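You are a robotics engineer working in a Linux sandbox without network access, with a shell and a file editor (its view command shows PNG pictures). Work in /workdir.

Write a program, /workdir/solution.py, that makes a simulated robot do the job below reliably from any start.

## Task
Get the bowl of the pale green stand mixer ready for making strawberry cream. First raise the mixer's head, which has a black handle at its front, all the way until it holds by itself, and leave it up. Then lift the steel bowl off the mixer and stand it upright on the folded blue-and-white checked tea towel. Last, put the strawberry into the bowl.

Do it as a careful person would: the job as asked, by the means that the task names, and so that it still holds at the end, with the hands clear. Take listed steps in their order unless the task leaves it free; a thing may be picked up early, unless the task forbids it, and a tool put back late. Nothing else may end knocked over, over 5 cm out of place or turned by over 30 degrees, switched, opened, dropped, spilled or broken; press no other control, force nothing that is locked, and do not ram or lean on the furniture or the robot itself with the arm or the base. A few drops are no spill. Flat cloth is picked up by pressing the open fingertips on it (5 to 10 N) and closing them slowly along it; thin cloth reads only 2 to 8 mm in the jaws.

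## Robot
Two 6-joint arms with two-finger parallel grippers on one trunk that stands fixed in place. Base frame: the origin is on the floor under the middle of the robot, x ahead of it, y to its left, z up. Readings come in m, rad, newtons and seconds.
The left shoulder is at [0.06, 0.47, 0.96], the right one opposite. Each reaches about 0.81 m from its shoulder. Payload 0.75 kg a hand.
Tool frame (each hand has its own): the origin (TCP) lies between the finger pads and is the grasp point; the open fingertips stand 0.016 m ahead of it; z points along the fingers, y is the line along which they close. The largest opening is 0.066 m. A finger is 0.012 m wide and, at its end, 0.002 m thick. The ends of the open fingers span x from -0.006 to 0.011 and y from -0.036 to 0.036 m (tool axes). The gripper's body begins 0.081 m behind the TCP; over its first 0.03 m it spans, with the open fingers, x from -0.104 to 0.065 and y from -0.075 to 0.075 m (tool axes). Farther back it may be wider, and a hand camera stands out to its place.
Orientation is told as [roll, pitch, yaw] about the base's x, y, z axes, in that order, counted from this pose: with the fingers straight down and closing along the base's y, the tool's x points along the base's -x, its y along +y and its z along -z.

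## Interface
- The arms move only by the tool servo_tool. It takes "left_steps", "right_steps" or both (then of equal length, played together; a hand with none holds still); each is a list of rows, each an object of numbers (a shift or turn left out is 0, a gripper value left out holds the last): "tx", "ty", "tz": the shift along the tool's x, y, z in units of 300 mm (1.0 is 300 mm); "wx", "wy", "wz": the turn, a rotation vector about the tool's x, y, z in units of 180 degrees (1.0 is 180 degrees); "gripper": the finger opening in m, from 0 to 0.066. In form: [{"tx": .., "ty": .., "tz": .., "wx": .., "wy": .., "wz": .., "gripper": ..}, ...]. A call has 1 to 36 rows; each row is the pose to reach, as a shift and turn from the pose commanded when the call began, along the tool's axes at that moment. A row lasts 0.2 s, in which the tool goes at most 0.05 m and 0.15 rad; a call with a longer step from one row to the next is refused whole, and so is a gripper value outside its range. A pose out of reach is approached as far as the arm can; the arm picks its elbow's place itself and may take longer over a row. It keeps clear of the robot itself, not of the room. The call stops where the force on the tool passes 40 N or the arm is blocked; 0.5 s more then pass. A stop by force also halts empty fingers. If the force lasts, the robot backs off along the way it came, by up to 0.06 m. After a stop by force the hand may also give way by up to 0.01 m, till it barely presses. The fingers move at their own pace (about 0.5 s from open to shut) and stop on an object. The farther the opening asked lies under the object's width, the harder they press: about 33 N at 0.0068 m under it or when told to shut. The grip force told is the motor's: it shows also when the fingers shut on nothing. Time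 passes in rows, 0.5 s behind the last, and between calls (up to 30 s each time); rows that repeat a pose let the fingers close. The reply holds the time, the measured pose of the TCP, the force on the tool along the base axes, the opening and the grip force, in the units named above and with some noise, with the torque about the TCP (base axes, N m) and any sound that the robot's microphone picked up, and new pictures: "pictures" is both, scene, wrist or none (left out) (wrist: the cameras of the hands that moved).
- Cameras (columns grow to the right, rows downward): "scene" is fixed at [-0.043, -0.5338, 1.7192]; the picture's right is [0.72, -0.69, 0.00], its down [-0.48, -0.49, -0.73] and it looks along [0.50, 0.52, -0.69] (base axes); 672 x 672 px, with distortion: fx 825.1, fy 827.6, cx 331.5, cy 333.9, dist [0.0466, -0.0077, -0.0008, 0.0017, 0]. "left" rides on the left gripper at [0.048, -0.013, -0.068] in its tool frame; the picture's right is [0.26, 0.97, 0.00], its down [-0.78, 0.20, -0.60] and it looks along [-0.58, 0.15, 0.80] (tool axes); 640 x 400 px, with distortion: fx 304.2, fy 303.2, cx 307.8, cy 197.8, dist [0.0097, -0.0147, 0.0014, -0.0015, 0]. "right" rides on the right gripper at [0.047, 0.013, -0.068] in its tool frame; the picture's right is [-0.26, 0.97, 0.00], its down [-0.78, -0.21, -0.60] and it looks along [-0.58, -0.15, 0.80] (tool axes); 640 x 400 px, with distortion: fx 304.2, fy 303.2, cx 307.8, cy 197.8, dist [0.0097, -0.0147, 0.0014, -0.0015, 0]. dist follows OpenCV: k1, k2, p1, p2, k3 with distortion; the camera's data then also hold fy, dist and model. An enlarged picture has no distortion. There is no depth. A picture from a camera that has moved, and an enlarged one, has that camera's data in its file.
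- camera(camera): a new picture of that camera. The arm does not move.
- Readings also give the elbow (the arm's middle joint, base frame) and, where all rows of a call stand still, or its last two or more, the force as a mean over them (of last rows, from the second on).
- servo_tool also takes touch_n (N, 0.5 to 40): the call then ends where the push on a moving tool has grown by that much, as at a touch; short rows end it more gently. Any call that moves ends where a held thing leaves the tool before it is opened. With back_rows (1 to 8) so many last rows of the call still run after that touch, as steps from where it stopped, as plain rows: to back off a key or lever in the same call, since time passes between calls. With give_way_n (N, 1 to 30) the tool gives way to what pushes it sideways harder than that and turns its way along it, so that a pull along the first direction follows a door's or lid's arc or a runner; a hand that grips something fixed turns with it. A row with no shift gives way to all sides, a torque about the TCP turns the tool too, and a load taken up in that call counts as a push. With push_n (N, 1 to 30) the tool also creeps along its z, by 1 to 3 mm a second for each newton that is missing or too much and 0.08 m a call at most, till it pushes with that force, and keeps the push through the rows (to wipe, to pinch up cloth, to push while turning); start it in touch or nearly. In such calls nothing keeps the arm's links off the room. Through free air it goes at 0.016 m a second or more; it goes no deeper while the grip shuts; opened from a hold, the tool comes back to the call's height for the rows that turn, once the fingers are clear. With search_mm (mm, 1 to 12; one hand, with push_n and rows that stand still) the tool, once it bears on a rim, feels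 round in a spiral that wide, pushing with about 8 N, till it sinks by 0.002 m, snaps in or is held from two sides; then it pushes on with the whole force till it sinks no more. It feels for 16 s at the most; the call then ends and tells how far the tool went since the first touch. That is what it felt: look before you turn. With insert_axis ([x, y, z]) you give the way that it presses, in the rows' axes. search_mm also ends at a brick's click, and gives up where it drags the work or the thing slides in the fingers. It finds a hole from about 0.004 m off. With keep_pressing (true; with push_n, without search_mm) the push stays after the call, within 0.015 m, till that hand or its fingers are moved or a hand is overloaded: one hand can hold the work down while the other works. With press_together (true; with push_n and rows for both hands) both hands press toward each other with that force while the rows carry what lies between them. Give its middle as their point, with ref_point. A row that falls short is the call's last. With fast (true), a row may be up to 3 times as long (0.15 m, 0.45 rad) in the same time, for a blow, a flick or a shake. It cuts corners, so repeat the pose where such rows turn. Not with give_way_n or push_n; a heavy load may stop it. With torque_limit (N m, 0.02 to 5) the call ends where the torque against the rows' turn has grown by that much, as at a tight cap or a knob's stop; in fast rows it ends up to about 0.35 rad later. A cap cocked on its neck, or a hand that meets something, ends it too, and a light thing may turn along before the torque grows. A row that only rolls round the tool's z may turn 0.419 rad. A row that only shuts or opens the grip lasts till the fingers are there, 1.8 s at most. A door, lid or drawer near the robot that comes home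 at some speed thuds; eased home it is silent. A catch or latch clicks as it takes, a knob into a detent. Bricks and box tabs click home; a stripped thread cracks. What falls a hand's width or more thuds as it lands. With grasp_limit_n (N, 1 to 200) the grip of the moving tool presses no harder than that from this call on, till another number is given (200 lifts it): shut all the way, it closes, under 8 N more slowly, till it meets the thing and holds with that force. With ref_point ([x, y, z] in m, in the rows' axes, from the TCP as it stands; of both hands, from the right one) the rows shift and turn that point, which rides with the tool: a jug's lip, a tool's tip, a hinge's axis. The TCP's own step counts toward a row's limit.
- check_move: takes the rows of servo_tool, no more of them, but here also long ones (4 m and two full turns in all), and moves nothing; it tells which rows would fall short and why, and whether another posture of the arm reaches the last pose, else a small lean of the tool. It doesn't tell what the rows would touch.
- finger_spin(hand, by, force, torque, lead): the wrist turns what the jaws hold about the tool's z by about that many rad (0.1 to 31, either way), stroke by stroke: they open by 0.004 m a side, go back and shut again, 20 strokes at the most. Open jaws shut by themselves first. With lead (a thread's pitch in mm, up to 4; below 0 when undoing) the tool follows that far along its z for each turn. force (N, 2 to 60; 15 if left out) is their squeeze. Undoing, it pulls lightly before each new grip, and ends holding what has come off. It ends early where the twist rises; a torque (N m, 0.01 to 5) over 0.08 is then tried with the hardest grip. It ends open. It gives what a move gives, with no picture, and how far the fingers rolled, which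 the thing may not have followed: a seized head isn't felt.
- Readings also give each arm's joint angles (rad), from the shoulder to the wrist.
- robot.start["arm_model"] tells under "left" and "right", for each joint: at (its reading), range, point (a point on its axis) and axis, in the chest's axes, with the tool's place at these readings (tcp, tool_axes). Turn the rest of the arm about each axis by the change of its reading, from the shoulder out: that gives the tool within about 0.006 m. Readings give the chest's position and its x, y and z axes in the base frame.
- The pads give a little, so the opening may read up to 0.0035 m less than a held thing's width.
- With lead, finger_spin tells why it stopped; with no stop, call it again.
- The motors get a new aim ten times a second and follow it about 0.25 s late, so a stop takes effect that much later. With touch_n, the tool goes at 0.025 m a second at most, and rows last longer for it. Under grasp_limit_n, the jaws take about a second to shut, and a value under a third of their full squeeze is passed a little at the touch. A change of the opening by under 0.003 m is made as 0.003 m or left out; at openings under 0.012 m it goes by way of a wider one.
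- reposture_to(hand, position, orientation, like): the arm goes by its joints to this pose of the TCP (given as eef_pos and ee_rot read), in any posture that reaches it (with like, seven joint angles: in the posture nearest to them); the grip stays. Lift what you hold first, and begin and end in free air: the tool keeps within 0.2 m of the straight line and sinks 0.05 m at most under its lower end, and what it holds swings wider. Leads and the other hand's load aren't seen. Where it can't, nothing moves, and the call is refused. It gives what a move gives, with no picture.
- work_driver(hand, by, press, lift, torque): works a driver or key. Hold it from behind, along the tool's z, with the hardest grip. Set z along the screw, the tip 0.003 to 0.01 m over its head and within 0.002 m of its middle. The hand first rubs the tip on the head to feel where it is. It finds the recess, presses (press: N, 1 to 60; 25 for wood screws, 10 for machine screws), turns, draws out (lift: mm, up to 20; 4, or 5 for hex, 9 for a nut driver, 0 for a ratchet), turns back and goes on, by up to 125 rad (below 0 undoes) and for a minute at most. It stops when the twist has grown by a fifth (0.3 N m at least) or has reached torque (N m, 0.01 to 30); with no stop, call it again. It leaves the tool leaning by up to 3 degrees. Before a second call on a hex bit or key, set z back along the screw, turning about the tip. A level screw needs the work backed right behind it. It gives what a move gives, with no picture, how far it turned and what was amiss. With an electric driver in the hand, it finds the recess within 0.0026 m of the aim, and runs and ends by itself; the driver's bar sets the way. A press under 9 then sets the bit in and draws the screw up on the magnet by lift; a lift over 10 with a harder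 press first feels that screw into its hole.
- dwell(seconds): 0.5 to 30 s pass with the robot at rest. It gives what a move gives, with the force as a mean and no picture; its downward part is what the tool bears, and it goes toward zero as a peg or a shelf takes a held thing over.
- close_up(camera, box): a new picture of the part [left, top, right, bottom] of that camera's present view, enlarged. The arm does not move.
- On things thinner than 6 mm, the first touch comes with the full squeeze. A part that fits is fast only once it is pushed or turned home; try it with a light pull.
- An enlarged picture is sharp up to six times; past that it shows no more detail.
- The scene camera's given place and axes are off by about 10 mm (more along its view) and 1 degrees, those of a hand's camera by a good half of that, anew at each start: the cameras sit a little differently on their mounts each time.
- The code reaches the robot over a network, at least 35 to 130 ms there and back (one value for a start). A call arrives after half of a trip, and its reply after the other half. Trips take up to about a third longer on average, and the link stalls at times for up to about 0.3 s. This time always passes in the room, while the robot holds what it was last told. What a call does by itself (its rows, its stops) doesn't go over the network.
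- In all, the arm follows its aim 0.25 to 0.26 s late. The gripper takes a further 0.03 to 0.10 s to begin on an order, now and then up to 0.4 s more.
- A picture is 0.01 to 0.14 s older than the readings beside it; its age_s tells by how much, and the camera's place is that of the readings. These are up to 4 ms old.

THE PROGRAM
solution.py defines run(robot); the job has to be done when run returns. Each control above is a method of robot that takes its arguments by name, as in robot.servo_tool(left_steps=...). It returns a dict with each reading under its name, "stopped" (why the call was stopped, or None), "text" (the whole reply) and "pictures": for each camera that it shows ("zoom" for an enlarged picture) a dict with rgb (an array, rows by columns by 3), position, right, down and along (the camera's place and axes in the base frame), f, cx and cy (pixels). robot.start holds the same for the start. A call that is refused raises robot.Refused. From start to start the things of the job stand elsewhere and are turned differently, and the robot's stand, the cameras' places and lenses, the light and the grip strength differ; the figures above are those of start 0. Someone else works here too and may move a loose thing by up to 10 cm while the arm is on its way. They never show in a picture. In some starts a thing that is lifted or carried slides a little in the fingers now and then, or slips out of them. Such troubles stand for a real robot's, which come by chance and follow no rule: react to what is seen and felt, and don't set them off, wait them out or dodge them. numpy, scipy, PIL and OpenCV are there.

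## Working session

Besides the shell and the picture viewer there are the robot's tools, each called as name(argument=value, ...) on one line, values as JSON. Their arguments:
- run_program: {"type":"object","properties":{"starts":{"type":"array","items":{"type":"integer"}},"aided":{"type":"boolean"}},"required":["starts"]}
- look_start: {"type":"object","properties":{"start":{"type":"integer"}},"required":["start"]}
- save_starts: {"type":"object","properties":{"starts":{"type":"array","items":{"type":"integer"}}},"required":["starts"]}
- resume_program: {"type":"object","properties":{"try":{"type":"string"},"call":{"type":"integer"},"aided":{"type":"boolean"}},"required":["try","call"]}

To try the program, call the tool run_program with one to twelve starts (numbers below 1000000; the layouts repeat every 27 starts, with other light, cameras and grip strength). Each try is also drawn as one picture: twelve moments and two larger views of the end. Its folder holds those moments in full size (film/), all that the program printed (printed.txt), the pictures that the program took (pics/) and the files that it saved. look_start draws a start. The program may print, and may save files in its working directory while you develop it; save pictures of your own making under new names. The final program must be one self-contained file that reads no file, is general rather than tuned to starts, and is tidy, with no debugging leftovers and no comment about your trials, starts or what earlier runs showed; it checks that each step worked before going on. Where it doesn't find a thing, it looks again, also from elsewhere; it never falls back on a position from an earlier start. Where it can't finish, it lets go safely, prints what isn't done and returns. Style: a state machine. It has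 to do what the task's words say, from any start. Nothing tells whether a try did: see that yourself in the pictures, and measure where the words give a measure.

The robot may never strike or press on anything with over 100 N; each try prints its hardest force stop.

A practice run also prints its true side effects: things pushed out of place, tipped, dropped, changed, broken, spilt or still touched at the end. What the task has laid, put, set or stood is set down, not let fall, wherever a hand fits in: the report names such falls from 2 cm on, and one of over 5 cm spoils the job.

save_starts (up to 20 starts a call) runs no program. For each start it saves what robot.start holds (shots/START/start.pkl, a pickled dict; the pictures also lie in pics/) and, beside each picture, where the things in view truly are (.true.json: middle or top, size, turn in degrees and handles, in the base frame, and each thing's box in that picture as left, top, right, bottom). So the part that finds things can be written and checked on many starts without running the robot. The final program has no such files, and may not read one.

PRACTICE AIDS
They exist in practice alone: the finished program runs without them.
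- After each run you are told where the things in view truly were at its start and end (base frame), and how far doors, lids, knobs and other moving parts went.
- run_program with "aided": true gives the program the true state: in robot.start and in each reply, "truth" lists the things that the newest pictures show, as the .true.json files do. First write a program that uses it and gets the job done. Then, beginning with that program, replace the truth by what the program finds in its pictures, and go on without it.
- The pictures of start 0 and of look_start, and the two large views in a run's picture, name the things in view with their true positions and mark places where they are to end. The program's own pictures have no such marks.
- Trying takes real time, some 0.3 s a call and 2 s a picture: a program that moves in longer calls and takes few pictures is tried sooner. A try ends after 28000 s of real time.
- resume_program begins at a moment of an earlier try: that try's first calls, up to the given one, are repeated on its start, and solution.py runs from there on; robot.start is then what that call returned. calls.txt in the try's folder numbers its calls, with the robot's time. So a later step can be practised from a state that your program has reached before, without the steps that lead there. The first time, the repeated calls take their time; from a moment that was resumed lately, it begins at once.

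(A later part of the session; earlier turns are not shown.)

```bash
cd /workdir/dev && cat e_world.py
```

```text
# ---------------------------------------------------------------- what is known


class Estimate:
    """A Kalman filter for the mixer's place and for how far the joint readings and the cameras are off."""

    JOINTS = [0.025] * 3 + [0.045] * 3
    HAND_CAMERA = [0.0055] * 3 + [0.007] * 3
    SPREADS = {"left": JOINTS, "right": JOINTS, "left camera": HAND_CAMERA, "right camera": HAND_CAMERA,
               "scene camera": [0.009, 0.009, 0.012] + [0.012] * 3, "mixer": [0.02] * 3 + [0, 0, 0.07]}

    def __init__(self):
        self.slices = {name: slice(6 * k, 6 * k + 6) for k, name in enumerate(self.SPREADS)}
        self.x = np.zeros(6 * len(self.slices))
        self.cover = np.diag(np.ravel(list(self.SPREADS.values())) ** 2)
        self.guess_mixer(pose())

    def __getitem__(self, name):
        return self.x[self.slices[name]]

    def guess_mixer(self, mixer):
        self.mixer, self.base = mixer, inv(mixer)

    def loosen(self, name, share):
        part = self.slices[name]
        self.cover[part, part] += np.diag(np.multiply(self.SPREADS[name], share) ** 2)

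    def with_error(self, name, camera):
        return camera @ nudged(pose(), self[name + " camera"])

    def varied(self, change):
        other = copy.copy(self)
        other.x = self.x + change
        other.base = inv(nudged(self.mixer, other["mixer"]))
        return other

    def fit(self, view, camera, outlines, noise):
        """Fits outlines to a view whose pose is camera(estimate); gives the fit and the estimate after it."""
        start = camera(self)
        slope = np.column_stack([gap(start, camera(self.varied(d))) for d in np.eye(len(self.x)) * 1e-4]) * 1e4
        before = slope @ self.cover @ slope.T + np.diag(np.repeat(noise, 3) ** 2)
        spread = np.linalg.cholesky(before)
        fit = Fit(view.seen_from(start), outlines, spread, start[:3, 3])
        after = spread @ inv(fit.knowledge + np.eye(6)) @ spread.T
        gain = self.cover @ slope.T @ inv(before)
        result = self.varied(gain @ fit.x)
        result.cover = self.cover - gain @ (before - after) @ gain.T
        return fit, result

    def correct(self, miss, doubt):
        """Takes in that the number miss(estimate) is zero, to within doubt."""
        slope = np.array([miss(self.varied(d)) - miss(self) for d in np.eye(len(self.x)) * 1e-4]) * 1e4
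        gain = self.cover @ slope / (slope @ self.cover @ slope + doubt ** 2)
        self.adopt(self.varied(-gain * miss(self)))
        self.cover = self.cover - np.outer(gain, slope @ self.cover)

    def adopt(self, other):
        self.__dict__.update(other.__dict__)


class World:
    """Where the things are, in the mixer's frame."""

    def __init__(self):
        self.column, self.foot = Solid(COLUMN), Solid(FOOT)
        self.set_head(0.0)
        self.set_bowl(pose(SEAT))
        self.towel = self.berry = None

    def set_head(self, angle):
        self.angle, self.head_pose = angle, pose(axes=about_y(-angle))
        rod = np.vstack([HANDLE + d * HANDLE_RADIUS for d in np.vstack([np.eye(3), -np.eye(3)])])
        self.head, self.hub, self.beater, self.handle = (
            Solid(placed(self.head_pose, points)) for points in (HEAD, HUB, BEATER, rod))

    @property
    def head_front(self):
        return placed(self.head_pose, [0.25, 0, 0])

    def set_bowl(self, rim):
        self.bowl, self.bowl_hull = rim, Solid(placed(rim, BOWL))

    def with_bowl(self, rim):
        other = copy.copy(self)
        other.set_bowl(rim)
        return other

    def in_bowl(self, point):
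        return norm(point[:2] - self.bowl[:2, 3]) < 0.75 * BOWL_RADIUS and point[2] > self.bowl[2, 3] - BOWL_DEPTH

    def level_under(self, middle, radius):
        """The height of the highest thing, bowl and berry aside, under a disc."""
        points = middle * FLAT + ring(radius, TABLE + 0.018, 16)
        if self.foot.distance(points).min() < 0:
            return SEAT_TOP if norm((middle - SEAT) * FLAT) < SEAT_RADIUS + radius else FOOT_TOP
        return TABLE + TOWEL_HEIGHT * (self.towel is not None and self.off_towel(points).min() < TOWEL_SIDE / 2)

    def off_towel(self, points):
        """How far each point lies from the towel's middle, along its sides."""
        return np.abs(placed(inv(self.towel), points)[..., :2]).max(-1)

    def in_sight(self, eye, points, but=None):
        solids = [s for s in (self.head, self.hub, self.column, self.foot, self.bowl_hull) if s is not but]
        return ~np.any([solid.hides(eye, points, -0.003) for solid in solids], 0)

    def wall_outline(self, eye, pitch):
        """The bowl's silhouette without its rim."""
        rows = self.bowl_hull.outline(eye, pitch)
        return rows[placed(inv(self.bowl), rows[:, 0])[:, 2] < -0.005]

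    def outlines(self, *names):
        """A function that gives the named things' visible outlines for a view."""
        def for_view(view):
            eye, result = view.eye, {}
            for name in names:
                if name == "head":
                    cue, rows = "green", self.head.outline(eye, 0.006)
                elif name == "handle":
                    cue, rows = "dark", tube_outline(placed(self.head_pose, HANDLE), HANDLE_RADIUS, eye, 0.005)
                elif name == "foot":
                    cue, rows = "blue", self.foot.outline(eye, 0.025)
                elif name == "towel":
                    cue, rows = "blue", Solid(placed(self.towel, TOWEL)).outline(eye, 0.008)
                elif name == "wall":
                    cue, rows = "any", self.wall_outline(eye, 0.008)
                else:
                    cue, rows = "any", circle_outline(self.bowl, BOWL_RADIUS)
                result[name] = cue, rows[self.in_sight(eye, rows[:, 0])]
            return result
        return for_view

    def clearance(self, points, bowl=True, handle=True, berry=True, foot=True, table=True):
        """How far each point is from the nearest thing, but for those named as False."""
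        solids = [self.head, self.hub, self.beater, self.column] + [self.handle] * handle + [self.foot] * foot
        distances = [solid.distance(points) for solid in solids] + [points[:, 2] - TABLE] * table
        if bowl:
            local = placed(inv(self.bowl), points)
            section = np.column_stack([norm(local[:, :2], axis=1), local[:, 2]])[:, None] - BOWL_WALL[:-1]
            pieces = np.diff(BOWL_WALL, axis=0)
            share = np.clip((section * pieces).sum(2) / (pieces * pieces).sum(1), 0, 1)
            distances.append(norm(section - share[..., None] * pieces, axis=2).min(1))
            distances.append(norm(points[:, None] - placed(self.bowl, BOWL_HANDLE), axis=2).min(1) - 0.006)
        if berry and self.berry is not None:
            distances.append(norm(points - self.berry, axis=1) - BERRY_RADIUS)
        return np.min(distances, 0)


# ---------------------------------------------------------------- finding things


def blobs(mask, least):
    """The pixels of each patch of a mask that has at least that many, the largest first."""
    count, labels, stats, _ = cv2.connectedComponentsWithStats(mask.astype(np.uint8))
    order = [k for k in 1 + np.argsort(-stats[1:, 4]) if stats[k, 4] >= least]
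    return [np.argwhere(labels == k)[:, ::-1] for k in order[:8]]


def mixer_guesses(view, world):
    """Likely poses of the shut mixer, in the frame of the view's camera."""
    green = cv2.GaussianBlur(view.maps["green"], (0, 0), 2)
    level = (np.median(green) + 2 * np.percentile(green, 98.5)) / 3
    hinge_height = USUAL_TABLE_HEIGHT - TABLE
    outlines = world.outlines("head", "handle", "rim", "foot")
    shifts = lattice((-0.15, 0.15), (-0.08, 0.08), (0, 0), 0.01)
    guesses = []
    for pixels in blobs(green > level, 1200)[:2]:
        middle = view.at_height([pixels.mean(0)], hinge_height + 0.07)[0] * FLAT + UP * hinge_height
        blur = round(0.006 * view.focal[0] / norm(middle - view.eye)) + 1
        for yaw in np.arange(0, 360, 10) * DEG:
            mixer = pose(middle - 0.12 * heading(yaw), about_z(yaw))
            local = view.seen_from(inv(mixer) @ view.camera)
            score = np.zeros(len(shifts))
            for cue, rows in outlines(local).values():
                if len(rows):
                    spots = local.project(rows[:, :1] + shifts).swapaxes(1, 2)
                    score += local.edge_score(cue, spots, local.normals(rows), blur) - 0.3 * len(rows)
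            guesses.append((score.max(), mixer @ pose(shifts[score.argmax()])))
    guesses = [mixer for _, mixer in sorted(guesses, key=lambda guess: -guess[0])]
    return guesses[:4] + [mixer for mixer in guesses[4:] if mixer[:3, 0] @ guesses[0][:3, 0] < 0][:2]


def find_towel(view, world):
    """The towel's pose, or None. A square is matched to the checks in a plan view of the table."""
    cell, span = 0.004, 0.8
    grid = lattice((-span, span), (-span, span), (TABLE + 0.012, TABLE + 0.012), cell + 1e-9)
    side = round(np.sqrt(len(grid)))
    u, v = view.project(grid).astype(np.float32).T.reshape(2, side, side)
    blue, dark = (cv2.remap(view.maps[name], u, v, cv2.INTER_LINEAR) for name in ("blue", "dark"))
    seen = view.shows(grid, 1)
    seen[seen] = np.concatenate([world.in_sight(view.eye, part) for part in np.array_split(grid[seen], 50)])
    seen, uncovered = seen.reshape(side, side), view.shows(grid).reshape(side, side)
    texture = cv2.blur(np.abs(blue - cv2.blur(blue, (7, 7))), (5, 5))
    checks = seen & (cv2.dilate(blue * seen, np.ones((5, 5))) > 0.25) & (texture > 0.1) & (cv2.blur(dark, (5, 5)) < -1.9)
    votes = np.where(checks, 1, -1.0 * (seen & uncovered)).astype(np.float32)
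    area = (TOWEL_SIDE / cell) ** 2
    best = (0.25 * area, None)
    offsets = lattice((-0.12, 0.12), (-0.12, 0.12), (0, 0), cell + 1e-9)
    for yaw in np.arange(0, 90, 7.5) * DEG:
        square = np.abs(offsets @ about_z(yaw)).max(1) < TOWEL_SIDE / 2
        score = cv2.filter2D(votes, -1, square.reshape(round(np.sqrt(len(square))), -1).astype(np.float32))
        if score.max() > best[0]:
            best = (score.max(), pose(grid[score.argmax()] * FLAT + UP * TABLE, about_z(yaw)))
    if best[1] is None:
        return None
    if world.towel is not None:
        if votes.ravel()[world.off_towel(grid) < TOWEL_SIDE / 2].sum() > best[0] - 0.12 * area:
            return world.towel
    trial = copy.copy(world)
    trial.towel = best[1]
    spread = np.diag([0.008, 0.008, 0, 0, 0, 0.08])[:, [0, 1, 5]]
    fit = Fit(view, trial.outlines("towel"), spread, trial.towel[:3, 3])
    if fit.holds("towel", 20, 0.4):
        return fit.carry(trial.towel)
    return trial.towel if best[0] > 0.7 * area else None


def find_head(view, world):
    """The head's angle, or None."""
    options = []
    for angle in np.arange(0, 55, 10) * DEG:
        trial = copy.copy(world)
        trial.set_head(angle)
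        fit = Fit(view, trial.outlines("head", "handle"), np.diag([0.002, 0.002, 0.002, 0.01, 0.06, 0.01]), np.zeros(3))
        if fit.holds("head", 25, 0.5) and (fit.tried["handle"] < 20 or fit.holds("handle", 0, 0.35)):
            score = sum(fit.found[name] / (fit.tried[name] + 20) for name in fit.found)
            options.append((score, angle + fit.x[4]))
    return max(options)[1] if options else None


def fit_bowl(view, world, guess, spreads, pivot):
    """The bowl's pose, off a guess by about these shifts and turns about a point of the bowl; or None."""
    fit = Fit(view, world.with_bowl(guess).outlines("rim"), np.diag(spreads), placed(guess, pivot))
    return fit.carry(guess) if fit.holds("rim", 28, 0.7) else None


def find_standing_bowl(view, world):
    """The pose of the bowl if it stands about where it was last known, on the towel or on its seat; else None."""
    yaw = about_z(azimuth(world.bowl[:3, 0]))
    guesses = [pose(foot * FLAT + UP * (world.level_under(foot, 0.03) + BOWL_HEIGHT), yaw)
               for foot in (placed(world.bowl, BOWL_FOOT), world.towel[:3, 3], SEAT)]
    in_plain_view = view.shows(placed(guesses[0], ring(BOWL_RADIUS, 0))).mean() > 0.8
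    return first_found(fit_bowl(view, world, guess, [shift, shift, shift / 6, 2 * shift, 2 * shift, 0.001], BOWL_FOOT)
                       for shift in ((0.012, 0.04) if in_plain_view else (0.012,)) for guess in guesses)


def find_fallen_bowl(view, world):
    """The pose of the bowl, upright or on its side, anywhere round its way from the seat to the towel; or None."""
    shifts = lattice((-0.24, 0.24), (-0.28, 0.28), (0, 0), 0.012)
    guesses, finds = [], []
    for lean in [np.zeros(3), *ring(BOWL_TIPPED, 0, 16)]:
        axes = turn(lean) @ about_z(azimuth(world.bowl[:3, 0]))
        height = TABLE + TOWEL_HEIGHT / 2 - (BOWL @ axes[2]).min()
        guess = pose((SEAT + world.towel[:3, 3]) / 2 * FLAT + UP * height, axes)
        rows = np.vstack([circle_outline(guess, BOWL_RADIUS)[::2], world.with_bowl(guess).wall_outline(view.eye, 0.012)])
        score = view.edge_score("any", view.project(rows[:, :1] + shifts).swapaxes(1, 2), view.normals(rows), 3)
        guesses.append((-score.max() / len(rows), shifted(guess, shifts[score.argmax()])))
    spread = np.diag([0.012, 0.012, 0.015, 0.15, 0.15, 0.001])
    for _, bowl in by_cost(guesses)[:6]:
        for _ in range(2):
            fit = Fit(view, world.with_bowl(bowl).outlines("rim", "wall"), spread, bowl[:3, 3])
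            bowl = fit.carry(bowl)
        if fit.holds("rim", 50, 0.82) and fit.holds(None, 75, 0.68):
            finds.append((-sum(fit.found.values()), bowl))
    return cheapest(finds)[1] if finds else None


def find_bowl(view, world):
    return first_found(finder(view, world) for finder in (find_standing_bowl, find_fallen_bowl))


def find_bowl_and_towel(view, world):
    """The bowl's pose and that of the towel, which lies as before unless it is seen elsewhere; or None."""
    bowl = find_bowl(view, world)
    if bowl is None:
        return None
    towel = find_towel(view, world.with_bowl(bowl))
    return bowl, world.towel if towel is None else towel


def berry_sightings(view):
    """For each round red patch: the ray to its middle and its distance, were it the strawberry."""
    sightings = []
    for pixels in blobs(view.maps["red"] > 0.75, 30):
        rays = view.rays(cv2.convexHull(pixels.astype(np.int32))[:, 0])
        ray = unit(rays.mean(0))
        across = tool_axes(ray, view.camera[:3, 0])
        flat = (rays @ across)[:, :2].astype(np.float32) * 1000
        (x, y), radius = cv2.minEnclosingCircle(flat)
        area = cv2.contourArea(flat)
        if area > 1.3 * radius ** 2:
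            sightings.append((unit(across @ [x, y, 1000]), 1000 * np.sqrt(BERRY_AREA / area)))
    return sightings


def find_berry(view, world):
    """The middle of the strawberry, lying in the bowl or on whatever else is there; or None."""
    for ray, distance in berry_sightings(view):
        def at_level(level):
            return view.eye + ray * (level + 0.5 * BERRY_HEIGHT - view.eye[2]) / min(ray[2], -1e-3)

        at_rim, on_floor = (at_level(world.bowl[2, 3] - depth) for depth in (0.5 * BERRY_HEIGHT, BOWL_DEPTH))
        if norm(at_rim[:2] - world.bowl[:2, 3]) < BOWL_RADIUS:
            if world.in_bowl(on_floor):
                return on_floor
            continue
        for level in (TABLE, TABLE + TOWEL_HEIGHT, FOOT_TOP, SEAT_TOP):
            berry = at_level(level)
            if abs(world.level_under(berry, 0.0) - level) < 0.001 and 0.75 < distance / norm(berry - view.eye) < 1.4:
                return berry
    return None
```

```bash
cd /workdir/dev && cat f_plan.py
```

```text
# ---------------------------------------------------------------- planning

FULL_STRETCH = 0.595
LEVER = 0.06
BOWL_LIFT, RIM_EXIT, BERRY_GRIP_RISE, BERRY_DROP = 0.025, 0.08, 0.005, 0.01
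FINGER_SPLAY, WALL_SLOPE = 5.5 * DEG, 3 * DEG
JOINT_COST = np.array([2, 2, 1.5, 0.7, 0.7, 0.4])


def between(a, b, pitch=0.012):
    """Poses on the straight way from a to b, without a."""
    step = gap(a, b)
    count = int(max(norm(step[:3]), 0.2 * norm(step[3:])) / pitch) + 1
    return [nudged(a, step * (k + 1) / count) for k in range(count)]


def along(tools, pitch=0.012):
    return [tools[0]] + [tool for a, b in zip(tools, tools[1:]) for tool in between(a, b, pitch)]


def backed(tool, distance):
    return shifted(tool, -distance * tool[:3, 2])


def overreach(arm, tool):
    """How far a pose lies beyond the arm's reach; negative within it."""
    return norm(backed(tool, HAND_LENGTH)[:3, 3] - arm.root[:3, 3]) - FULL_STRETCH


def within_reach(arm, tool):
    outward = unit(backed(tool, HAND_LENGTH)[:3, 3] - arm.root[:3, 3])
    return shifted(tool, -max(overreach(arm, tool), 0) * outward)


def travel(a, b):
    return np.abs(a - b) @ JOINT_COST


def awkwardness(path):
    """A cost for postures near the end of a joint's range or with a straight wrist."""
    spare = np.delete(np.minimum(path - JOINT_LOW, JOINT_HIGH - path), 2, axis=1).min()
    return 0.03 * max(0.15 - spare, 0) + 0.02 * max(0.3 - np.abs(path)[:, 4].min(), 0)


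def tightness(room):
    """A cost for carrying the bowl with little room."""
    return max(0.022 - room, 0) + 0.1 * (room < 0.005)


def leaning(bearing, tilt):
    """The hand pointing down, tilted toward a bearing, and closing level."""
    return tool_axes(heading(bearing) * np.sin(tilt) - UP * np.cos(tilt), heading(bearing + np.pi / 2))


def berry_holds():
    """The hand's orientations for picking the strawberry up, closing nearly level."""
    options = [leaning(bearing * DEG, tilt * DEG) @ about_z((flip + roll) * DEG) for bearing, tilt, flip, roll
               in itertools.product(range(0, 360, 15), (0, 15, 30, 40, 50), (0, 180), (0, -20, 20, -40, 40))
               if tilt or not (flip or roll)]
    return [axes for axes in options if abs(axes[2, 1]) < 0.27]


def at_berry(berry, axes):
    """The hand's pose round the strawberry, a little higher if one finger is the lower."""
    return pose(berry + UP * (BERRY_GRIP_RISE + 0.015 * abs(axes[2, 1])), axes)


def room_in_bowl(points):
    """How far points, given in the bowl's frame, lie inside its wall or above its rim."""
    radius, z = norm(points[..., :2], axis=-1), points[..., 2]
    walls = [((radius - r) * dz - (z - height) * dr) / np.hypot(dr, dz)
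             for (r, height), (dr, dz) in zip(BOWL_WALL, np.diff(BOWL_WALL, axis=0))]
    return np.where(z < 0, np.min(walls, 0), np.hypot(np.maximum(BOWL_RADIUS - radius, 0), z))


def way_up(tool):
    """The way on which a hand leaves the strawberry's place, on the table or in the bowl."""
    higher = shifted(tool, 0.05 * UP)
    return [tool, higher, backed(higher, 0.1)]


def raising_direction(point):
    return unit(np.cross(point, [0, 1, 0]))


class HandleGrip:
    """A hold on the head's handle: on its bar from the front, or on its corner from the side."""

    opening, touching = 0.024, {"handle": False}

    def __init__(self, arm, side, first, last, flip):
        self.arm, self.side, self.first, self.last, self.flip = arm, side, first, last, flip
        bar, corner = (0.311, 0.008 * np.sign(arm.root[1, 3]), 0.056), (0.299, 0.029 * side, 0.056)
        self.point = self.home = np.array(corner if side else bar)

    def go_on_from(self, angle):
        """Counts from where the hand is now, but does not let a hold on the corner creep off it."""
        self.point = about_y(angle) @ self.arm.tool[:3, 3]
        if self.side:
            self.point = self.home + np.clip(self.point - self.home, [-0.003, -0.003, -1], [0.003, 0.003, 1])

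    def tool(self, angle, lever=0.0):
        """The hand's pose at that angle of the head; lever tips its fingers toward the way the handle goes."""
        head = about_y(-angle)
        point = head @ self.point
        slant = self.first + (self.last - self.first) * angle / HEAD_TRAVEL
        if self.side:
            axes = head @ tool_axes([-np.sin(slant), -self.side * np.cos(slant), 0], self.flip * UP)
        else:
            pointing = unit((point - self.arm.root[:3, 3]) * FLAT) * np.cos(slant) + UP * np.sin(slant)
            axes = tool_axes(pointing, self.flip * np.cross(pointing, [0, 1, 0]))
        return pose(point, turn(lever * np.cross(axes[:, 2], raising_direction(point))) @ axes)

    def arc(self, start, end, lever=0.0):
        angles = np.linspace(start, end, int(abs(end - start) / (2.5 * DEG)) + 2)
        return [within_reach(self.arm, self.tool(angle, lever)) for angle in angles]

    def ways_out(self, world):
        self.point = about_y(world.angle) @ self.arm.tool[:3, 3]
        tool = self.tool(world.angle)
        return [[tool, backed(tool, 0.04), shifted(backed(tool, 0.09), 0.02 * UP)]]


class RimGrip:
    """A pinch on the bowl's wall at a bearing, the hand tilted along the rim and its inner finger a chord of the wall."""

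    opening, touching = 0.036, {"bowl": False}
    DEPTH, CHORD = 0.048, 0.009

    def __init__(self, arm, bearing, tilt, flip):
        self.arm, self.bearing, self.tilt, self.flip = arm, bearing, tilt, flip
        self.lean = 0.0
        self.in_bowl = self.approach(0.0, 0.27 * abs(tilt) - 4 * DEG)

    def approach(self, back, lean):
        """A pose in the bowl's frame on the way to the pinch: drawn back and leaning outward."""
        radial = heading(self.bearing)
        tangent = np.cross(UP, radial)
        upward = UP * np.cos(WALL_SLOPE + lean) + radial * np.sin(WALL_SLOPE + lean)
        normal = np.cross(tangent, upward)
        on_wall = upward * np.cos(self.tilt) + tangent * np.sin(self.tilt)
        pointing = -on_wall * np.cos(FINGER_SPLAY) - normal * np.sin(FINGER_SPLAY)
        crossing = (BOWL_RADIUS - 0.002) * radial + tangent * self.CHORD * np.sin(self.tilt)
        tip = crossing - on_wall * (self.DEPTH - back)
        return pose(tip - 0.016 * pointing, tool_axes(pointing, self.flip * normal))

    def tool(self, bowl):
        """The hand's pose that holds the bowl so; it leans outward by as much as the bowl sags in the pinch."""
        return bowl @ self.in_bowl

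    def bowl(self):
        """Where the held bowl is."""
        return self.arm.tool @ inv(self.in_bowl)

    def way_in(self, bowl):
        return [bowl @ self.approach(self.DEPTH + above, share * self.lean)
                for above, share in ((0.07, 1), (0.02, 1), (-0.015, 0.5), (-self.DEPTH, 0))]

    def ways_out(self, world):
        tool = self.arm.tool
        return [self.way_in(tool @ inv(self.approach(0.0, 0.0)))[::-1], [tool, shifted(tool, RIM_EXIT * UP)]]


class BerryGrip:
    """A light hold on the strawberry, the pose in which it is to be put down and a posture above that."""

    opening, touching = 0.046, {"berry": False, "foot": False, "table": False}

    def __init__(self, arm, axes, goal, above):
        self.arm, self.axes, self.goal, self.above = arm, axes, goal, above

    def tool(self, berry):
        return at_berry(berry, self.axes)

    def ways_out(self, world):
        tool, higher, top = way_up(self.arm.tool)
        return [[tool, higher, top], [tool, higher, backed(tool, 0.1)]]


class Planner:
    def __init__(self, world, arms):
        self.world, self.arms = world, arms
        self.chance = np.random.default_rng(0)
        self.variety = 0.0

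    def whim(self):
        """A random cost, so that a grip that keeps failing is not chosen every time."""
        return self.variety * self.chance.random() if self.variety else 0.0

    def other(self, arm):
        return next(other for other in self.arms.values() if other is not arm)

    def hand_room(self, tool, opening=OPEN, world=None, **touching):
        """The hand's least distance from the things; the fingers may touch what is named as False."""
        world = world or self.world
        tips = placed(tool, fingers(opening).reshape(-1, 3))
        return min(world.clearance(placed(tool, HAND_BODY)).min(), world.clearance(tips, **touching).min(),
                   world.beater.distance(placed(tool, FINE_HAND_BODY)).min())

    def room(self, arm, q, opening=OPEN, world=None, **touching):
        """The same for the whole arm, which also keeps off the parked other arm and the robot's stand."""
        tool, line = arm.parts(q)
        other = self.other(arm)
        other_tool, other_line = other.parts(other.parked)
        mine = np.vstack([line, placed(tool, HAND_BODY[::7]), tool[:3, 3]])
        theirs = np.vstack([other_line, placed(other_tool, HAND_BODY[::7]), other_tool[:3, 3]])
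        apart = norm(mine[:, None] - theirs, axis=2).min() - 2 * LINK_RADIUS
        off_stand = min(arm.off_stand(line[4:]) - 0.02, arm.off_stand(placed(tool, HAND_BODY)))
        links = (world or self.world).clearance(line).min() - LINK_RADIUS
        return min(self.hand_room(tool, opening, world, **touching), links, apart, off_stand)

    def route(self, arm, goal, margin=0.04):
        """Joint angles that lead to the goal through free air, or None."""
        start = arm.joints
        ends = [(q, self.room(arm, q, arm.opening)) for q in (start, goal)]

        def free(a, b):
            steps = np.linspace(a, b, int(travel(a, b) / 0.12) + 3)[1:-1]
            for q in self.chance.permutation(steps):
                needed = min(margin, *[room - 0.004 + 0.03 * travel(q, end) for end, room in ends])
                if self.room(arm, q, arm.opening) < needed:
                    return False
            return True

        if free(start, goal):
            return [goal]
        stray = np.array([0.3, 0.35, 0.35, 0.4, 0.5, 0.4])
        ways = [[start + (goal - start) * share + self.chance.normal(size=6) * stray * self.chance.uniform(0.2, 1.5)
                 for share in shares] for shares in [(0.5,), (0.2,), (0.8,), (0.1, 0.9), (0, 1)] * 150]
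        ways = [way + [goal] for way in ways if (np.array(way) > JOINT_LOW).all() and (np.array(way) < JOINT_HIGH).all()]
        for way in sorted(ways, key=lambda way: sum(map(travel, [start] + way, way))):
            if all(self.room(arm, q, arm.opening) > margin for q in way[:-1]) and all(map(free, [start] + way, way)):
                return way
        return None

    def way_out(self, grip):
        """The roomiest way on which a hand can draw back from where it gripped; the first one of equally good ones."""
        def worth(way):
            path = grip.arm.trace(along(way, 0.03)[1:], grip.arm.joints, eased=True)
            return min(0.015, *[self.room(grip.arm, q, grip.opening, **grip.touching) for q in path]) if path else -1

        return max(grip.ways_out(self.world), key=worth)

    def viewpoints(self, arm, target, distance, margin):
        """Joint angles from which the hand's camera has the target between the fingers, the nearest first."""
        ray = unit([0, -0.25, 1])
        sight = tool_axes(ray, np.array([0.0, 1, 0]))
        options = []
        slopes = (70, 85) if self.world.bowl_hull.distance(target) < -0.01 else (35, 50, 65, 80)
        for bearing, slope, roll in itertools.product(range(0, 360, 20), slopes, range(0, 360, 30)):
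            outward = heading(bearing * DEG) * np.cos(slope * DEG) + UP * np.sin(slope * DEG)
            axes = tool_axes(-outward, heading(bearing * DEG + np.pi / 2)) @ about_z(roll * DEG) @ sight.T
            options += arm.postures(pose(target + distance * outward, axes) @ inv(arm.mount))
        for q in sorted(options, key=lambda q: travel(q, arm.joints) + 3 * max(0.4 - abs(q[4]), 0)):
            if self.room(arm, q) > margin:
                yield q

    def handle_grip(self):
        """The best hold for raising the head from where it is, with the posture to start from."""
        worlds = [copy.copy(self.world) for _ in range(4)]
        for world, angle in zip(worlds, np.linspace(self.world.angle, HEAD_TRAVEL, 4)):
            world.set_head(angle)
        styles = [(0, first, last) for first in (-30, -15, 0) for last in range(-30, 25, 5) if last >= first]
        styles += [(side, slant, slant) for side in (1, -1) for slant in (0, 5, 10, 15, 20)]
        best = (-np.inf, None, None)
        for arm, (side, first, last), flip in itertools.product(self.arms.values(), styles, (1, -1)):
            grip = HandleGrip(arm, side, first * DEG, last * DEG, flip)
            tools = [grip.tool(world.angle) for world in worlds]
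            beyond = max(overreach(arm, tool) for tool in tools)
            if beyond > 0.035 or (not side and max(abs(tool[1, 2]) for tool in tools) > 0.6):
                continue
            room = min(self.hand_room(tools[0], 0.04, handle=False),
                       *[self.hand_room(tool, 0.02, world, handle=False) for tool, world in zip(tools, worlds)])
            for q in arm.postures(backed(tools[0], 0.09)):
                path = arm.trace(tools[:1] + grip.arc(self.world.angle, HEAD_TRAVEL), q)
                if path is not None:
                    score = (min(room, 0.012) - 0.15 * max(beyond + 0.08, 0) - 0.004 * abs(side)
                             - 0.0005 * (travel(arm.joints, q) + sum(map(travel, path, path[1:]))))
                    best = max(best, (score, grip, q), key=lambda option: option[0])
        if best[1] is None:
            raise Trouble("no hand reaches the head's handle")
        return best[1:]

    def bowl_ways(self, goal):
        """Ways for the bowl to above a goal: direct or round column and beater, lifted straight or slanting."""
        ends = (self.world.bowl, goal)
        level = max(self.world.level_under(bowl[:3, 3], 0.075) for bowl in along(ends, 0.03))
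        first, last = (pose(bowl[:3, 3] * FLAT + UP * (level + BOWL_HEIGHT + BOWL_LIFT), bowl[:3, :3]) for bowl in ends)
        for corners in ((), ((0.2, 0.8),), ((-0.2, 0.05), (-0.2, 0.5), (0.3, 0.9))):
            turns = [nudged(first, gap(first, last) * [x, y, 0, y, y, y]) for x, y in corners]
            way = along([first, *turns, last], 0.03)
            yield 0.0, way
            if len(way) > 5:
                yield 0.003, way[1:]

    def bowl_goals(self, grip, turns):
        """For each turn of the bowl, how badly a grip stands it on the towel, and where."""
        spot = self.world.towel[:3, 3] + UP * (TOWEL_HEIGHT + BOWL_HEIGHT)
        for yaw in turns * DEG:
            goal = pose(spot, about_z(azimuth(self.world.bowl[:3, 0]) + yaw))
            tool = grip.tool(goal)
            beyond = overreach(grip.arm, tool)
            short = max(beyond + 0.015, 0)
            yield (short + 0.15 * max(beyond + 0.07, 0) + 0.004 * abs(yaw),
                   shifted(goal, short * unit((grip.arm.root[:3, 3] - tool[:3, 3]) * FLAT)))

    def carrying(self, grip, goal, q, limit=np.inf):
        """The cheapest way to carry the bowl to a goal from a posture at its rim, after its cost; or None."""
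        arm, best = grip.arm, (limit, None)
        emptied, body = self.world.with_bowl(shifted(goal, UP)), np.vstack([BOWL[:60], BOWL_HANDLE])
        for cost, way in self.bowl_ways(goal):
            tools = [grip.tool(bowl) for bowl in way + [goal, shifted(goal, RIM_EXIT * UP)]]
            path = arm.trace([within_reach(arm, tool) for tool in tools], q)
            if not path:
                continue
            shoulder_rise = q[1] - min(posture[1] for posture in path[:-1])
            cost += 0.1 * shoulder_rise + awkwardness([q] + path) + 0.001 * sum(map(travel, [q] + path, path))
            swept = np.vstack([placed(bowl, body) for bowl in way[1:]])
            room = emptied.clearance(swept, foot=False, table=False).min() if cost < best[0] else 0
            if room > 0 and cost + tightness(room) < best[0]:
                room = min(room, *[self.room(arm, posture, 0.01, emptied) for posture in [(q + path[0]) / 2] + path])
                best = cheapest([best, (cost + tightness(room), way)])
        return best

    def rim_entry(self, grip):
        """Sets the lean with which the hand best gets to its pinch; gives the room on that way."""
        options = []
        for grip.lean in np.array([0, 15, 30]) * DEG:
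            way = along(grip.way_in(self.world.bowl), 0.025)
            room = min(self.hand_room(tool, grip.opening, bowl=False) for tool in way)
            options.append((min(room, 0.015) - 0.006 * grip.lean, room, grip.lean))
        _, room, grip.lean = max(options)
        return room

    def rim_grip(self):
        """The best pinch for taking the bowl to the towel: the grip, the posture to start from and the bowl's goal."""
        bowl, options = self.world.bowl, []
        for arm, bearing, tilt, flip in itertools.product(self.arms.values(), range(0, 360, 15), range(-50, 51, 10), (1, -1)):
            grip = RimGrip(arm, bearing * DEG, tilt * DEG, flip)
            tool = bowl @ grip.approach(0.0, 0.0)
            beyond = overreach(arm, tool)
            if abs(bearing - 90) > 35 + 40 * norm(bowl[:2, 2]) and beyond < -0.012 and arm.postures(tool):
                room = self.hand_room(tool, grip.opening, bowl=False)
                strain = 0.6 * max(beyond + 0.09, 0) + 0.015 * grip.tilt ** 2 + max(0.015 - room, 0) + self.whim()
                options += [(strain + cost, grip, goal) for cost, goal in self.bowl_goals(grip, np.arange(-90, 91, 15)) if room > 0.005]
        best, entries = (np.inf, None, None, None), {}
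        for cost, grip, goal in by_cost(options)[:1500]:
            if cost + 0.008 > best[0]:
                break
            if grip not in entries:
                entries[grip] = self.rim_entry(grip)
            way = grip.way_in(bowl)
            for q in grip.arm.postures(way[0]) if entries[grip] > 0.005 else ():
                path = grip.arm.trace(way, q)
                if path is not None and self.room(grip.arm, q) > 0.015:
                    total = cost + max(0.012 - entries[grip], 0) + 0.001 * travel(grip.arm.joints, q) + awkwardness(path)
                    rest, onward = self.carrying(grip, goal, path[-1], best[0] - total)
                    if onward:
                        best = (total + rest, grip, q, goal)
        if best[1] is None:
            raise Trouble("no hand can take the bowl to the towel")
        return best[1:]

    def berry_picks(self, arm, berry, holds):
        """Poses of the hand round the strawberry at a place on the table: each one's cost, and a posture before it."""
        hand = np.vstack([HAND_BODY, *fingers(OPEN)])
        for axes in holds:
            tool = at_berry(berry, axes)
            way = [backed(tool, 0.1), backed(tool, 0.05)] + way_up(tool)[:2]
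            beyond = max(overreach(arm, place) for place in way)
            starts = arm.postures(way[0]) if beyond < -0.005 else []
            if not starts:
                continue
            points = np.maximum(np.vstack([placed(place, hand) for place in way]), [-np.inf, -np.inf, TABLE + 0.012])
            room = min(self.world.clearance(points, berry=False, table=False).min(), arm.off_stand(points) - 0.015,
                       2 * (placed(tool, HAND_BODY)[:, 2].min() - TABLE) - 0.005)
            cost = (0.3 * max(beyond + 0.09, 0) + 0.015 * np.arccos(np.clip(-axes[2, 2], -1, 1)) ** 2
                    + 0.1 * abs(axes[2, 1]) + max(0.035 - room, 0) + 3 * max(0.01 - room, 0))
            for q in starts if room > 0.002 else ():
                path = arm.trace(way, q)
                if path and self.room(arm, q) > 0.015:
                    yield cost + 0.002 * travel(arm.joints, q) + awkwardness(path) + self.whim(), tool, q

    def berry_drops(self, arm):
        """Poses that hold the strawberry just over the bowl's floor: each one's cost, and a posture above it."""
        shifts = lattice((-0.048, 0.048), (-0.048, 0.048), (0, 0), 0.008)
        height = BERRY_HEIGHT / 2 + BERRY_GRIP_RISE + BERRY_DROP - BOWL_DEPTH
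        shifts = shifts[norm(shifts, axis=1) < 0.049] + UP * height
        tips = fingers(BerryGrip.opening).reshape(-1, 3)

        def room_at(axes, places):
            body, fingertips = (room_in_bowl(part @ axes.T + places[:, None]).min(1) for part in (FINE_HAND_BODY, tips))
            return np.minimum(body, fingertips + 0.008)

        outward = azimuth(self.world.bowl[:3, 3] - arm.root[:3, 3])
        leans = [(0, 0)] + list(itertools.product(range(-60, 61, 30), (10, 17, 24, 31, 38)))
        for (bearing, tilt), roll in itertools.product(np.array(leans) * DEG, np.arange(0, 360, 30) * DEG):
            axes = leaning(outward + bearing, tilt) @ about_z(roll)
            shift = shifts[(np.minimum(room_at(axes, shifts), 0.02) - 0.03 * norm(shifts[:, :2], axis=1)).argmax()]
            room = room_at(axes, np.array([place[:3, 3] for place in along(way_up(pose(shift, axes)), 0.02)])).min()
            way = way_up(pose(self.world.bowl[:3, 3] + shift, axes))[::-1]
            beyond = max(overreach(arm, place) for place in way)
            for q in arm.postures(way[0]) if beyond < -0.005 and room > 0.005 else ():
                path = arm.trace(along(way, 0.04), q)
                if path and self.room(arm, q, 0.03) > 0.02:
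                    strain = 0.1 * max(beyond + 0.07, 0) + awkwardness(path) + self.whim()
                    yield strain + 2 * (0.02 - min(room, 0.02)), way[-1], q

    def berry_relays(self, arm, picks):
        """Pairs of a pick and a like pose at a free place, near towel and mixer, where the other hand can take over."""
        marks = np.array([self.world.berry, self.world.towel[:3, 3], HANDLE[3]])
        xs, ys, _ = np.column_stack([marks.min(0), marks.max(0)])
        level_holds = [axes for axes in berry_holds() if abs(axes[2, 1]) < 0.01]
        picks = by_cost(picks)[:25]
        for spot in lattice(xs, ys, [TABLE + BERRY_HEIGHT / 2] * 2, 0.03):
            if self.world.level_under(spot, 0.045) == TABLE and self.world.bowl_hull.distance(spot) > 0.05:
                onward = cheapest(self.berry_picks(self.other(arm), spot, level_holds))
                for pick in picks if onward else ():
                    for cost, tool, q in self.berry_picks(arm, spot, [pick[1][:3, :3]]):
                        yield pick, (0.1 + cost + onward[0], shifted(tool, UP * 0.003), q)

    def berry_grip(self):
        """The best hold on the strawberry, bound for the bowl or for the other hand, and the posture to start from."""
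        picks = {arm: list(self.berry_picks(arm, self.world.berry, berry_holds())) for arm in self.arms.values()}
        drops = {arm: list(self.berry_drops(arm)) for arm in self.arms.values()}
        options = []
        for arm, other in itertools.permutations(self.arms.values()):
            pairs = itertools.product(by_cost(picks[arm])[:100], drops[arm])
            if picks[arm] and drops[other] and not (drops[arm] or picks[other]):
                pairs = self.berry_relays(arm, picks[arm])
            options += [(pick_cost + drop_cost + 0.002 * travel(q, above), arm, tool, q, goal, above)
                        for (pick_cost, tool, q), (drop_cost, goal, above) in pairs]
        if not options:
            raise Trouble("no hand can take the strawberry to the bowl")
        _, arm, tool, q, goal, above = cheapest(options)
        return BerryGrip(arm, tool[:3, :3], goal, above), q
```

```bash
cd /workdir/dev && sed -n 1,270p g_job.py
```

```text
# ---------------------------------------------------------------- the job

STEPS = {"head": "raising the mixer's head", "bowl": "standing the bowl on the towel",
         "berry": "putting the strawberry into the bowl"}
MOST_TRIES, MOST_TROUBLES = 7, 25
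MIXER = ("head", "handle", "foot")
LANDMARKS = MIXER + ("rim",)
HEAD_UP, HEAD_HOLDS = 46.5 * DEG, 44 * DEG
BOWL_CENTRED, BOWL_ON_TOWEL, BOWL_TILT = 0.025, 0.04, 6 * DEG
BERRY_FORCE = 6.0
LOOKOUTS = np.array([(0.0, -0.3, 1.5, 0, 1.1, 0), (0.6, -0.3, 1.5, 0, 0.9, 0), (1.0, -0.3, 1.5, 0, 1.1, 0)])


class Job:
    """A state machine: each state is a method that gives the next state.

    The checks of the three steps lead one to the next. They are gone through after each step and after any trouble.
    """

    def __init__(self, robot):
        self.robot = robot
        self.estimate, self.world = Estimate(), World()
        self.arms = {side: Arm(robot, side, self.estimate) for side in ("left", "right")}
        self.planner = Planner(self.world, self.arms)
        self.hold = self.goal = None
        self.tries = dict.fromkeys(STEPS, 0)
        self.done = set()

    # Looking

    def picture(self, name):
        return self.robot.camera(camera=name)["pictures"][name]

    def view(self, name, picture=None):
        """A view through a camera, and that camera's pose as a function of the estimate."""
        picture = picture or self.picture(name)
        given = camera_pose(picture)
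        occluders = [points for side, arm in self.arms.items() if side != name for points in arm.silhouettes()]
        if name == "scene":
            def camera(estimate):
                return estimate.base @ estimate.with_error(name, given)
        else:
            arm = self.arms[name]
            reading, root = arm.reading, pose(arm.shoulder)
            mount = inv(root @ linkage(reading)[2]) @ given
            occluders += list(placed(arm.tool, fingers(arm.opening, FINGER_WEDGE)))
            if isinstance(self.hold, BerryGrip) and arm.holding:
                occluders.append(placed(arm.tool, HELD_BERRY))

            def camera(estimate):
                return estimate.base @ root @ linkage(reading + estimate[name])[2] @ estimate.with_error(name, mount)
        return View(picture, camera(self.estimate), occluders), camera

    def calibrate_camera(self, arm, picture):
        """Finds how a hand's camera sits on its mount from where it sees the fingers."""
        wedges = [Solid(points) for points in fingers(arm.opening, FINGER_WEDGE)]

        def outlines(view):
            rows = np.vstack([wedge.outline(view.eye, 0.002) for wedge in wedges])
            return {"fingers": ("any", rows[rows[:, 0, 2] > -0.03])}

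        fit, after = self.estimate.fit(View(picture, arm.mount), lambda estimate: estimate.with_error(arm.side, arm.mount),
                                       outlines, (0.0005, 0.002))
        arm.calibrated = fit.holds("fingers", 40, 0.75)
        if arm.calibrated:
            self.estimate.adopt(after)

    def look(self, name, things=LANDMARKS):
        """Takes a picture and corrects the estimate by the known things in it; gives the view and if that worked."""
        picture = self.picture(name)
        if name != "scene" and not self.arms[name].calibrated and self.arms[name].opening > OPEN - 0.003:
            self.calibrate_camera(self.arms[name], picture)
        self.estimate.loosen("mixer" if name == "scene" else name, 0.05 if name == "scene" else 0.1)
        view, camera = self.view(name, picture)
        fit, after = self.estimate.fit(view, camera, self.world.outlines(*things), (0.001, 0.002 if name == "scene" else 0.004))
        if not (fit.holds(None, 22, 0.55) or fit.holds("rim", 14, 0.7)):
            return view, False
        self.estimate.adopt(after)
        return fit.view, True

    def locate_mixer(self, name, picture=None):
        """Looks for the shut mixer anywhere in a picture, and for the towel and the strawberry round it."""
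        view, camera = self.view(name, picture)

        def tried(guess):
            self.estimate.guess_mixer(guess)
            return self.estimate.fit(view, camera, self.world.outlines(*LANDMARKS), (0.001, 0.002))

        def support(option):
            fit = option[0]
            return sum(fit.found.values()) * (fit.holds("head", 40, 0.6) and fit.holds("rim", 15, 0.65))

        best = max(map(tried, mixer_guesses(view, self.world)), key=support, default=None)
        if not best or not support(best):
            self.estimate.guess_mixer(pose())
            return False
        fit, after = tried(inv(best[1].base))
        self.estimate.adopt(after)
        self.world.towel = find_towel(fit.view, self.world)
        self.world.berry = find_berry(fit.view, self.world)
        return True

    def inspect(self, arm, target, distance, things=LANDMARKS, tries=3, margin=0.09):
        """Looks at a target with a hand's camera, from one place after another."""
        eyes = []
        for q in itertools.islice(self.planner.viewpoints(arm, target, distance, margin), 150):
            eye = (arm.tool_at(q) @ arm.mount)[:3, 3]
            if all(norm(eye - other) > 0.4 * distance for other in eyes):
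                eyes.append(eye)
                if self.planner.route(arm, q):
                    self.go(arm, q)
                    yield self.look(arm.side, things)
                if len(eyes) == tries:
                    return

    def search(self, finder, targets, things=LANDMARKS):
        """What a finder makes out: in the scene camera, then there with the arms away, then in the hands' cameras."""
        def views():
            yield self.look("scene", things)[0]
            if self.park():
                yield self.look("scene", things)[0]
            for target in targets:
                for arm in sorted(self.arms.values(), key=lambda arm: norm(arm.root[:3, 3] - target)):
                    for view, _ in self.inspect(arm, target, 0.35, things, tries=2):
                        yield view

        return first_found(finder(view, self.world) for view in views())

    def get_bearings(self, arm, *targets):
        """Shows the mixer or its bowl to a hand's camera, so that this arm knows where it is."""
        if not any([any(seen for _, seen in self.inspect(arm, target, 0.3)) for target in targets]):
            raise Trouble(f"the {arm.side} hand's camera does not make out the mixer")
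        arm.oriented = True

    def plan(self, planning):
        """A plan that begins with a grip, made anew if that grip's arm first has to get its bearings."""
        plan = planning()
        if plan[0].arm.oriented:
            return plan
        self.get_bearings(plan[0].arm, self.world.head_front, self.world.bowl[:3, 3])
        return self.plan(planning)

    # Moving

    def settle(self, arm, goal, tolerance=0.003, **options):
        """Takes up what the soft joints have fallen short of a goal."""
        goal = arm.bearable(goal)
        for _ in range(3):
            if norm(gap(arm.tool, arm.tool_at(goal)) * np.repeat([1, 0.1], 3)) < tolerance:
                return
            arm.play([goal], **options)

    def swing(self, arm, goal, margin=0.04, pace=1.0):
        """Goes to a posture through free air, if need be by way of the resting posture."""
        for _ in range(5):
            arm.renew_aim()
            way = self.planner.route(arm, goal, margin) or self.planner.route(arm, arm.parked, margin)
            if way is None:
                raise Trouble(f"the {arm.side} arm has no free way")
            if arm.play(way, pace) and np.abs(arm.joints - goal).max() < 0.15:
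                return
        raise Trouble(f"the {arm.side} arm does not get through")

    def park(self, but=None):
        """Brings the arms back to where they rested at first; True if one had to move."""
        away = [arm for arm in self.arms.values() if arm is not but and np.abs(arm.joints - arm.parked).max() > 0.15]
        for arm in away:
            self.swing(arm, arm.parked)
        return bool(away)

    def go(self, arm, goal, **options):
        """Only one arm is at work at a time."""
        self.park(but=arm)
        self.swing(arm, goal, **options)

    def slide(self, arm, tools, pace=0.5, tolerance=0.003, **options):
        """Follows a run of poses that begins about where the hand is."""
        tools = [within_reach(arm, tool) for tool in along(tools)]
        for _ in range(8):
            path = arm.trace(tools, arm.joints, eased=True)
            if path is None:
                raise Trouble(f"the {arm.side} arm cannot follow its way")
            if arm.play(path[1:] or path, pace, **options):
                return self.settle(arm, path[-1], tolerance, **options)
            if arm.joints[2] > max(arm.straight, STRAIGHT_ELBOW):
                break
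            tools = tools[np.argmin([norm(gap(arm.tool, tool)[:3]) for tool in tools]):]
        raise Trouble(f"the {arm.side} arm was stopped")

    def lower(self, arm, height):
        """Sinks a laden hand to a height and hardly further, since pressing on the rim would tip the bowl."""
        low = shifted(arm.tool, UP * min(height - arm.tool[2, 3], -0.003))
        self.slide(arm, [arm.tool, low], 0.18, 1.0, loaded=True, floor=low[2, 3] - 0.003)

    def let_go(self):
        """Opens the hand that is at a thing and draws it back the way it came."""
        grip, arm = self.hold, self.hold.arm
        self.hold, arm.least_opening = None, 0.0
        arm.unload()
        arm.straight = STRAIGHT_ELBOW
        arm.open(grip.opening)
        for _ in range(2):
            with contextlib.suppress(Trouble):
                self.slide(arm, self.planner.way_out(grip), 0.3, 0.02, hold_tip=True)
                break
        arm.open()

    def attempt(self, step, state):
        """The first state of a step that is not done, as long as it has tries left."""
        self.done.discard(step)
        self.tries[step] += 1
        self.planner.variety = 0.01 * max(self.tries[step] - 2, 0)
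        return state if self.tries[step] <= MOST_TRIES else self.finish

    def give_up(self, step, reason):
        print(reason)
        self.done.discard(step)
        return self.finish

    # States: finding the mixer

    def find_mixer(self):
        for side, arm in self.arms.items():
            self.calibrate_camera(arm, self.robot.start["pictures"][side])
        if self.locate_mixer("scene", self.robot.start["pictures"]["scene"]):
            return self.attempt("head", self.grasp_handle)
        for arm in self.arms.values():
            for lookout in LOOKOUTS:
                arm.play([lookout])
                if self.locate_mixer("scene") or self.locate_mixer(arm.side):
                    return self.attempt("head", self.grasp_handle)
            arm.play([arm.rest])
        print("The mixer was not found.")
        return self.report

    # States: the head

    def check_head(self):
        angle = self.search(find_head, [self.world.head_front], ("rim", "foot"))
        if angle is None:
            return self.give_up("head", "The mixer's head cannot be made out.")
        self.world.set_head(np.clip(angle, 0, HEAD_TRAVEL))
        if angle < (HEAD_HOLDS if "head" in self.done or self.tries["head"] > 3 else HEAD_UP):
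            return self.attempt("head", self.grasp_handle)
        self.done.add("head")
        return self.check_bowl

    def grasp_handle(self):
        self.get_bearings(self.planner.handle_grip()[0].arm, self.world.head_front)
        grip, start = self.planner.handle_grip()
        arm, tool = grip.arm, grip.tool(self.world.angle)
        self.go(arm, start)
        self.look(arm.side)
        self.hold = grip
        self.slide(arm, [backed(tool, 0.09), backed(tool, 0.045)])
        self.look(arm.side)
        arm.open(0.04)
        self.slide(arm, [backed(tool, 0.045), backed(tool, 0.03)], hold_tip=True)
        self.slide(arm, [backed(tool, 0.03), tool], pace=0.3, hold_tip=True)
        if not arm.grasp(0.003, 0.018):
            raise Trouble("the fingers missed the handle")
        return self.raise_head

    def push_handle(self, step, lever=0.0):
        """Carries the held handle on by a step, the arm bearing against it along its arc only; False if stopped."""
        grip, arm, angle = self.hold, self.hold.arm, self.world.angle
        grip.go_on_from(angle)
        path = arm.trace(grip.arc(angle, angle + step, lever), arm.joints, eased=True)
```

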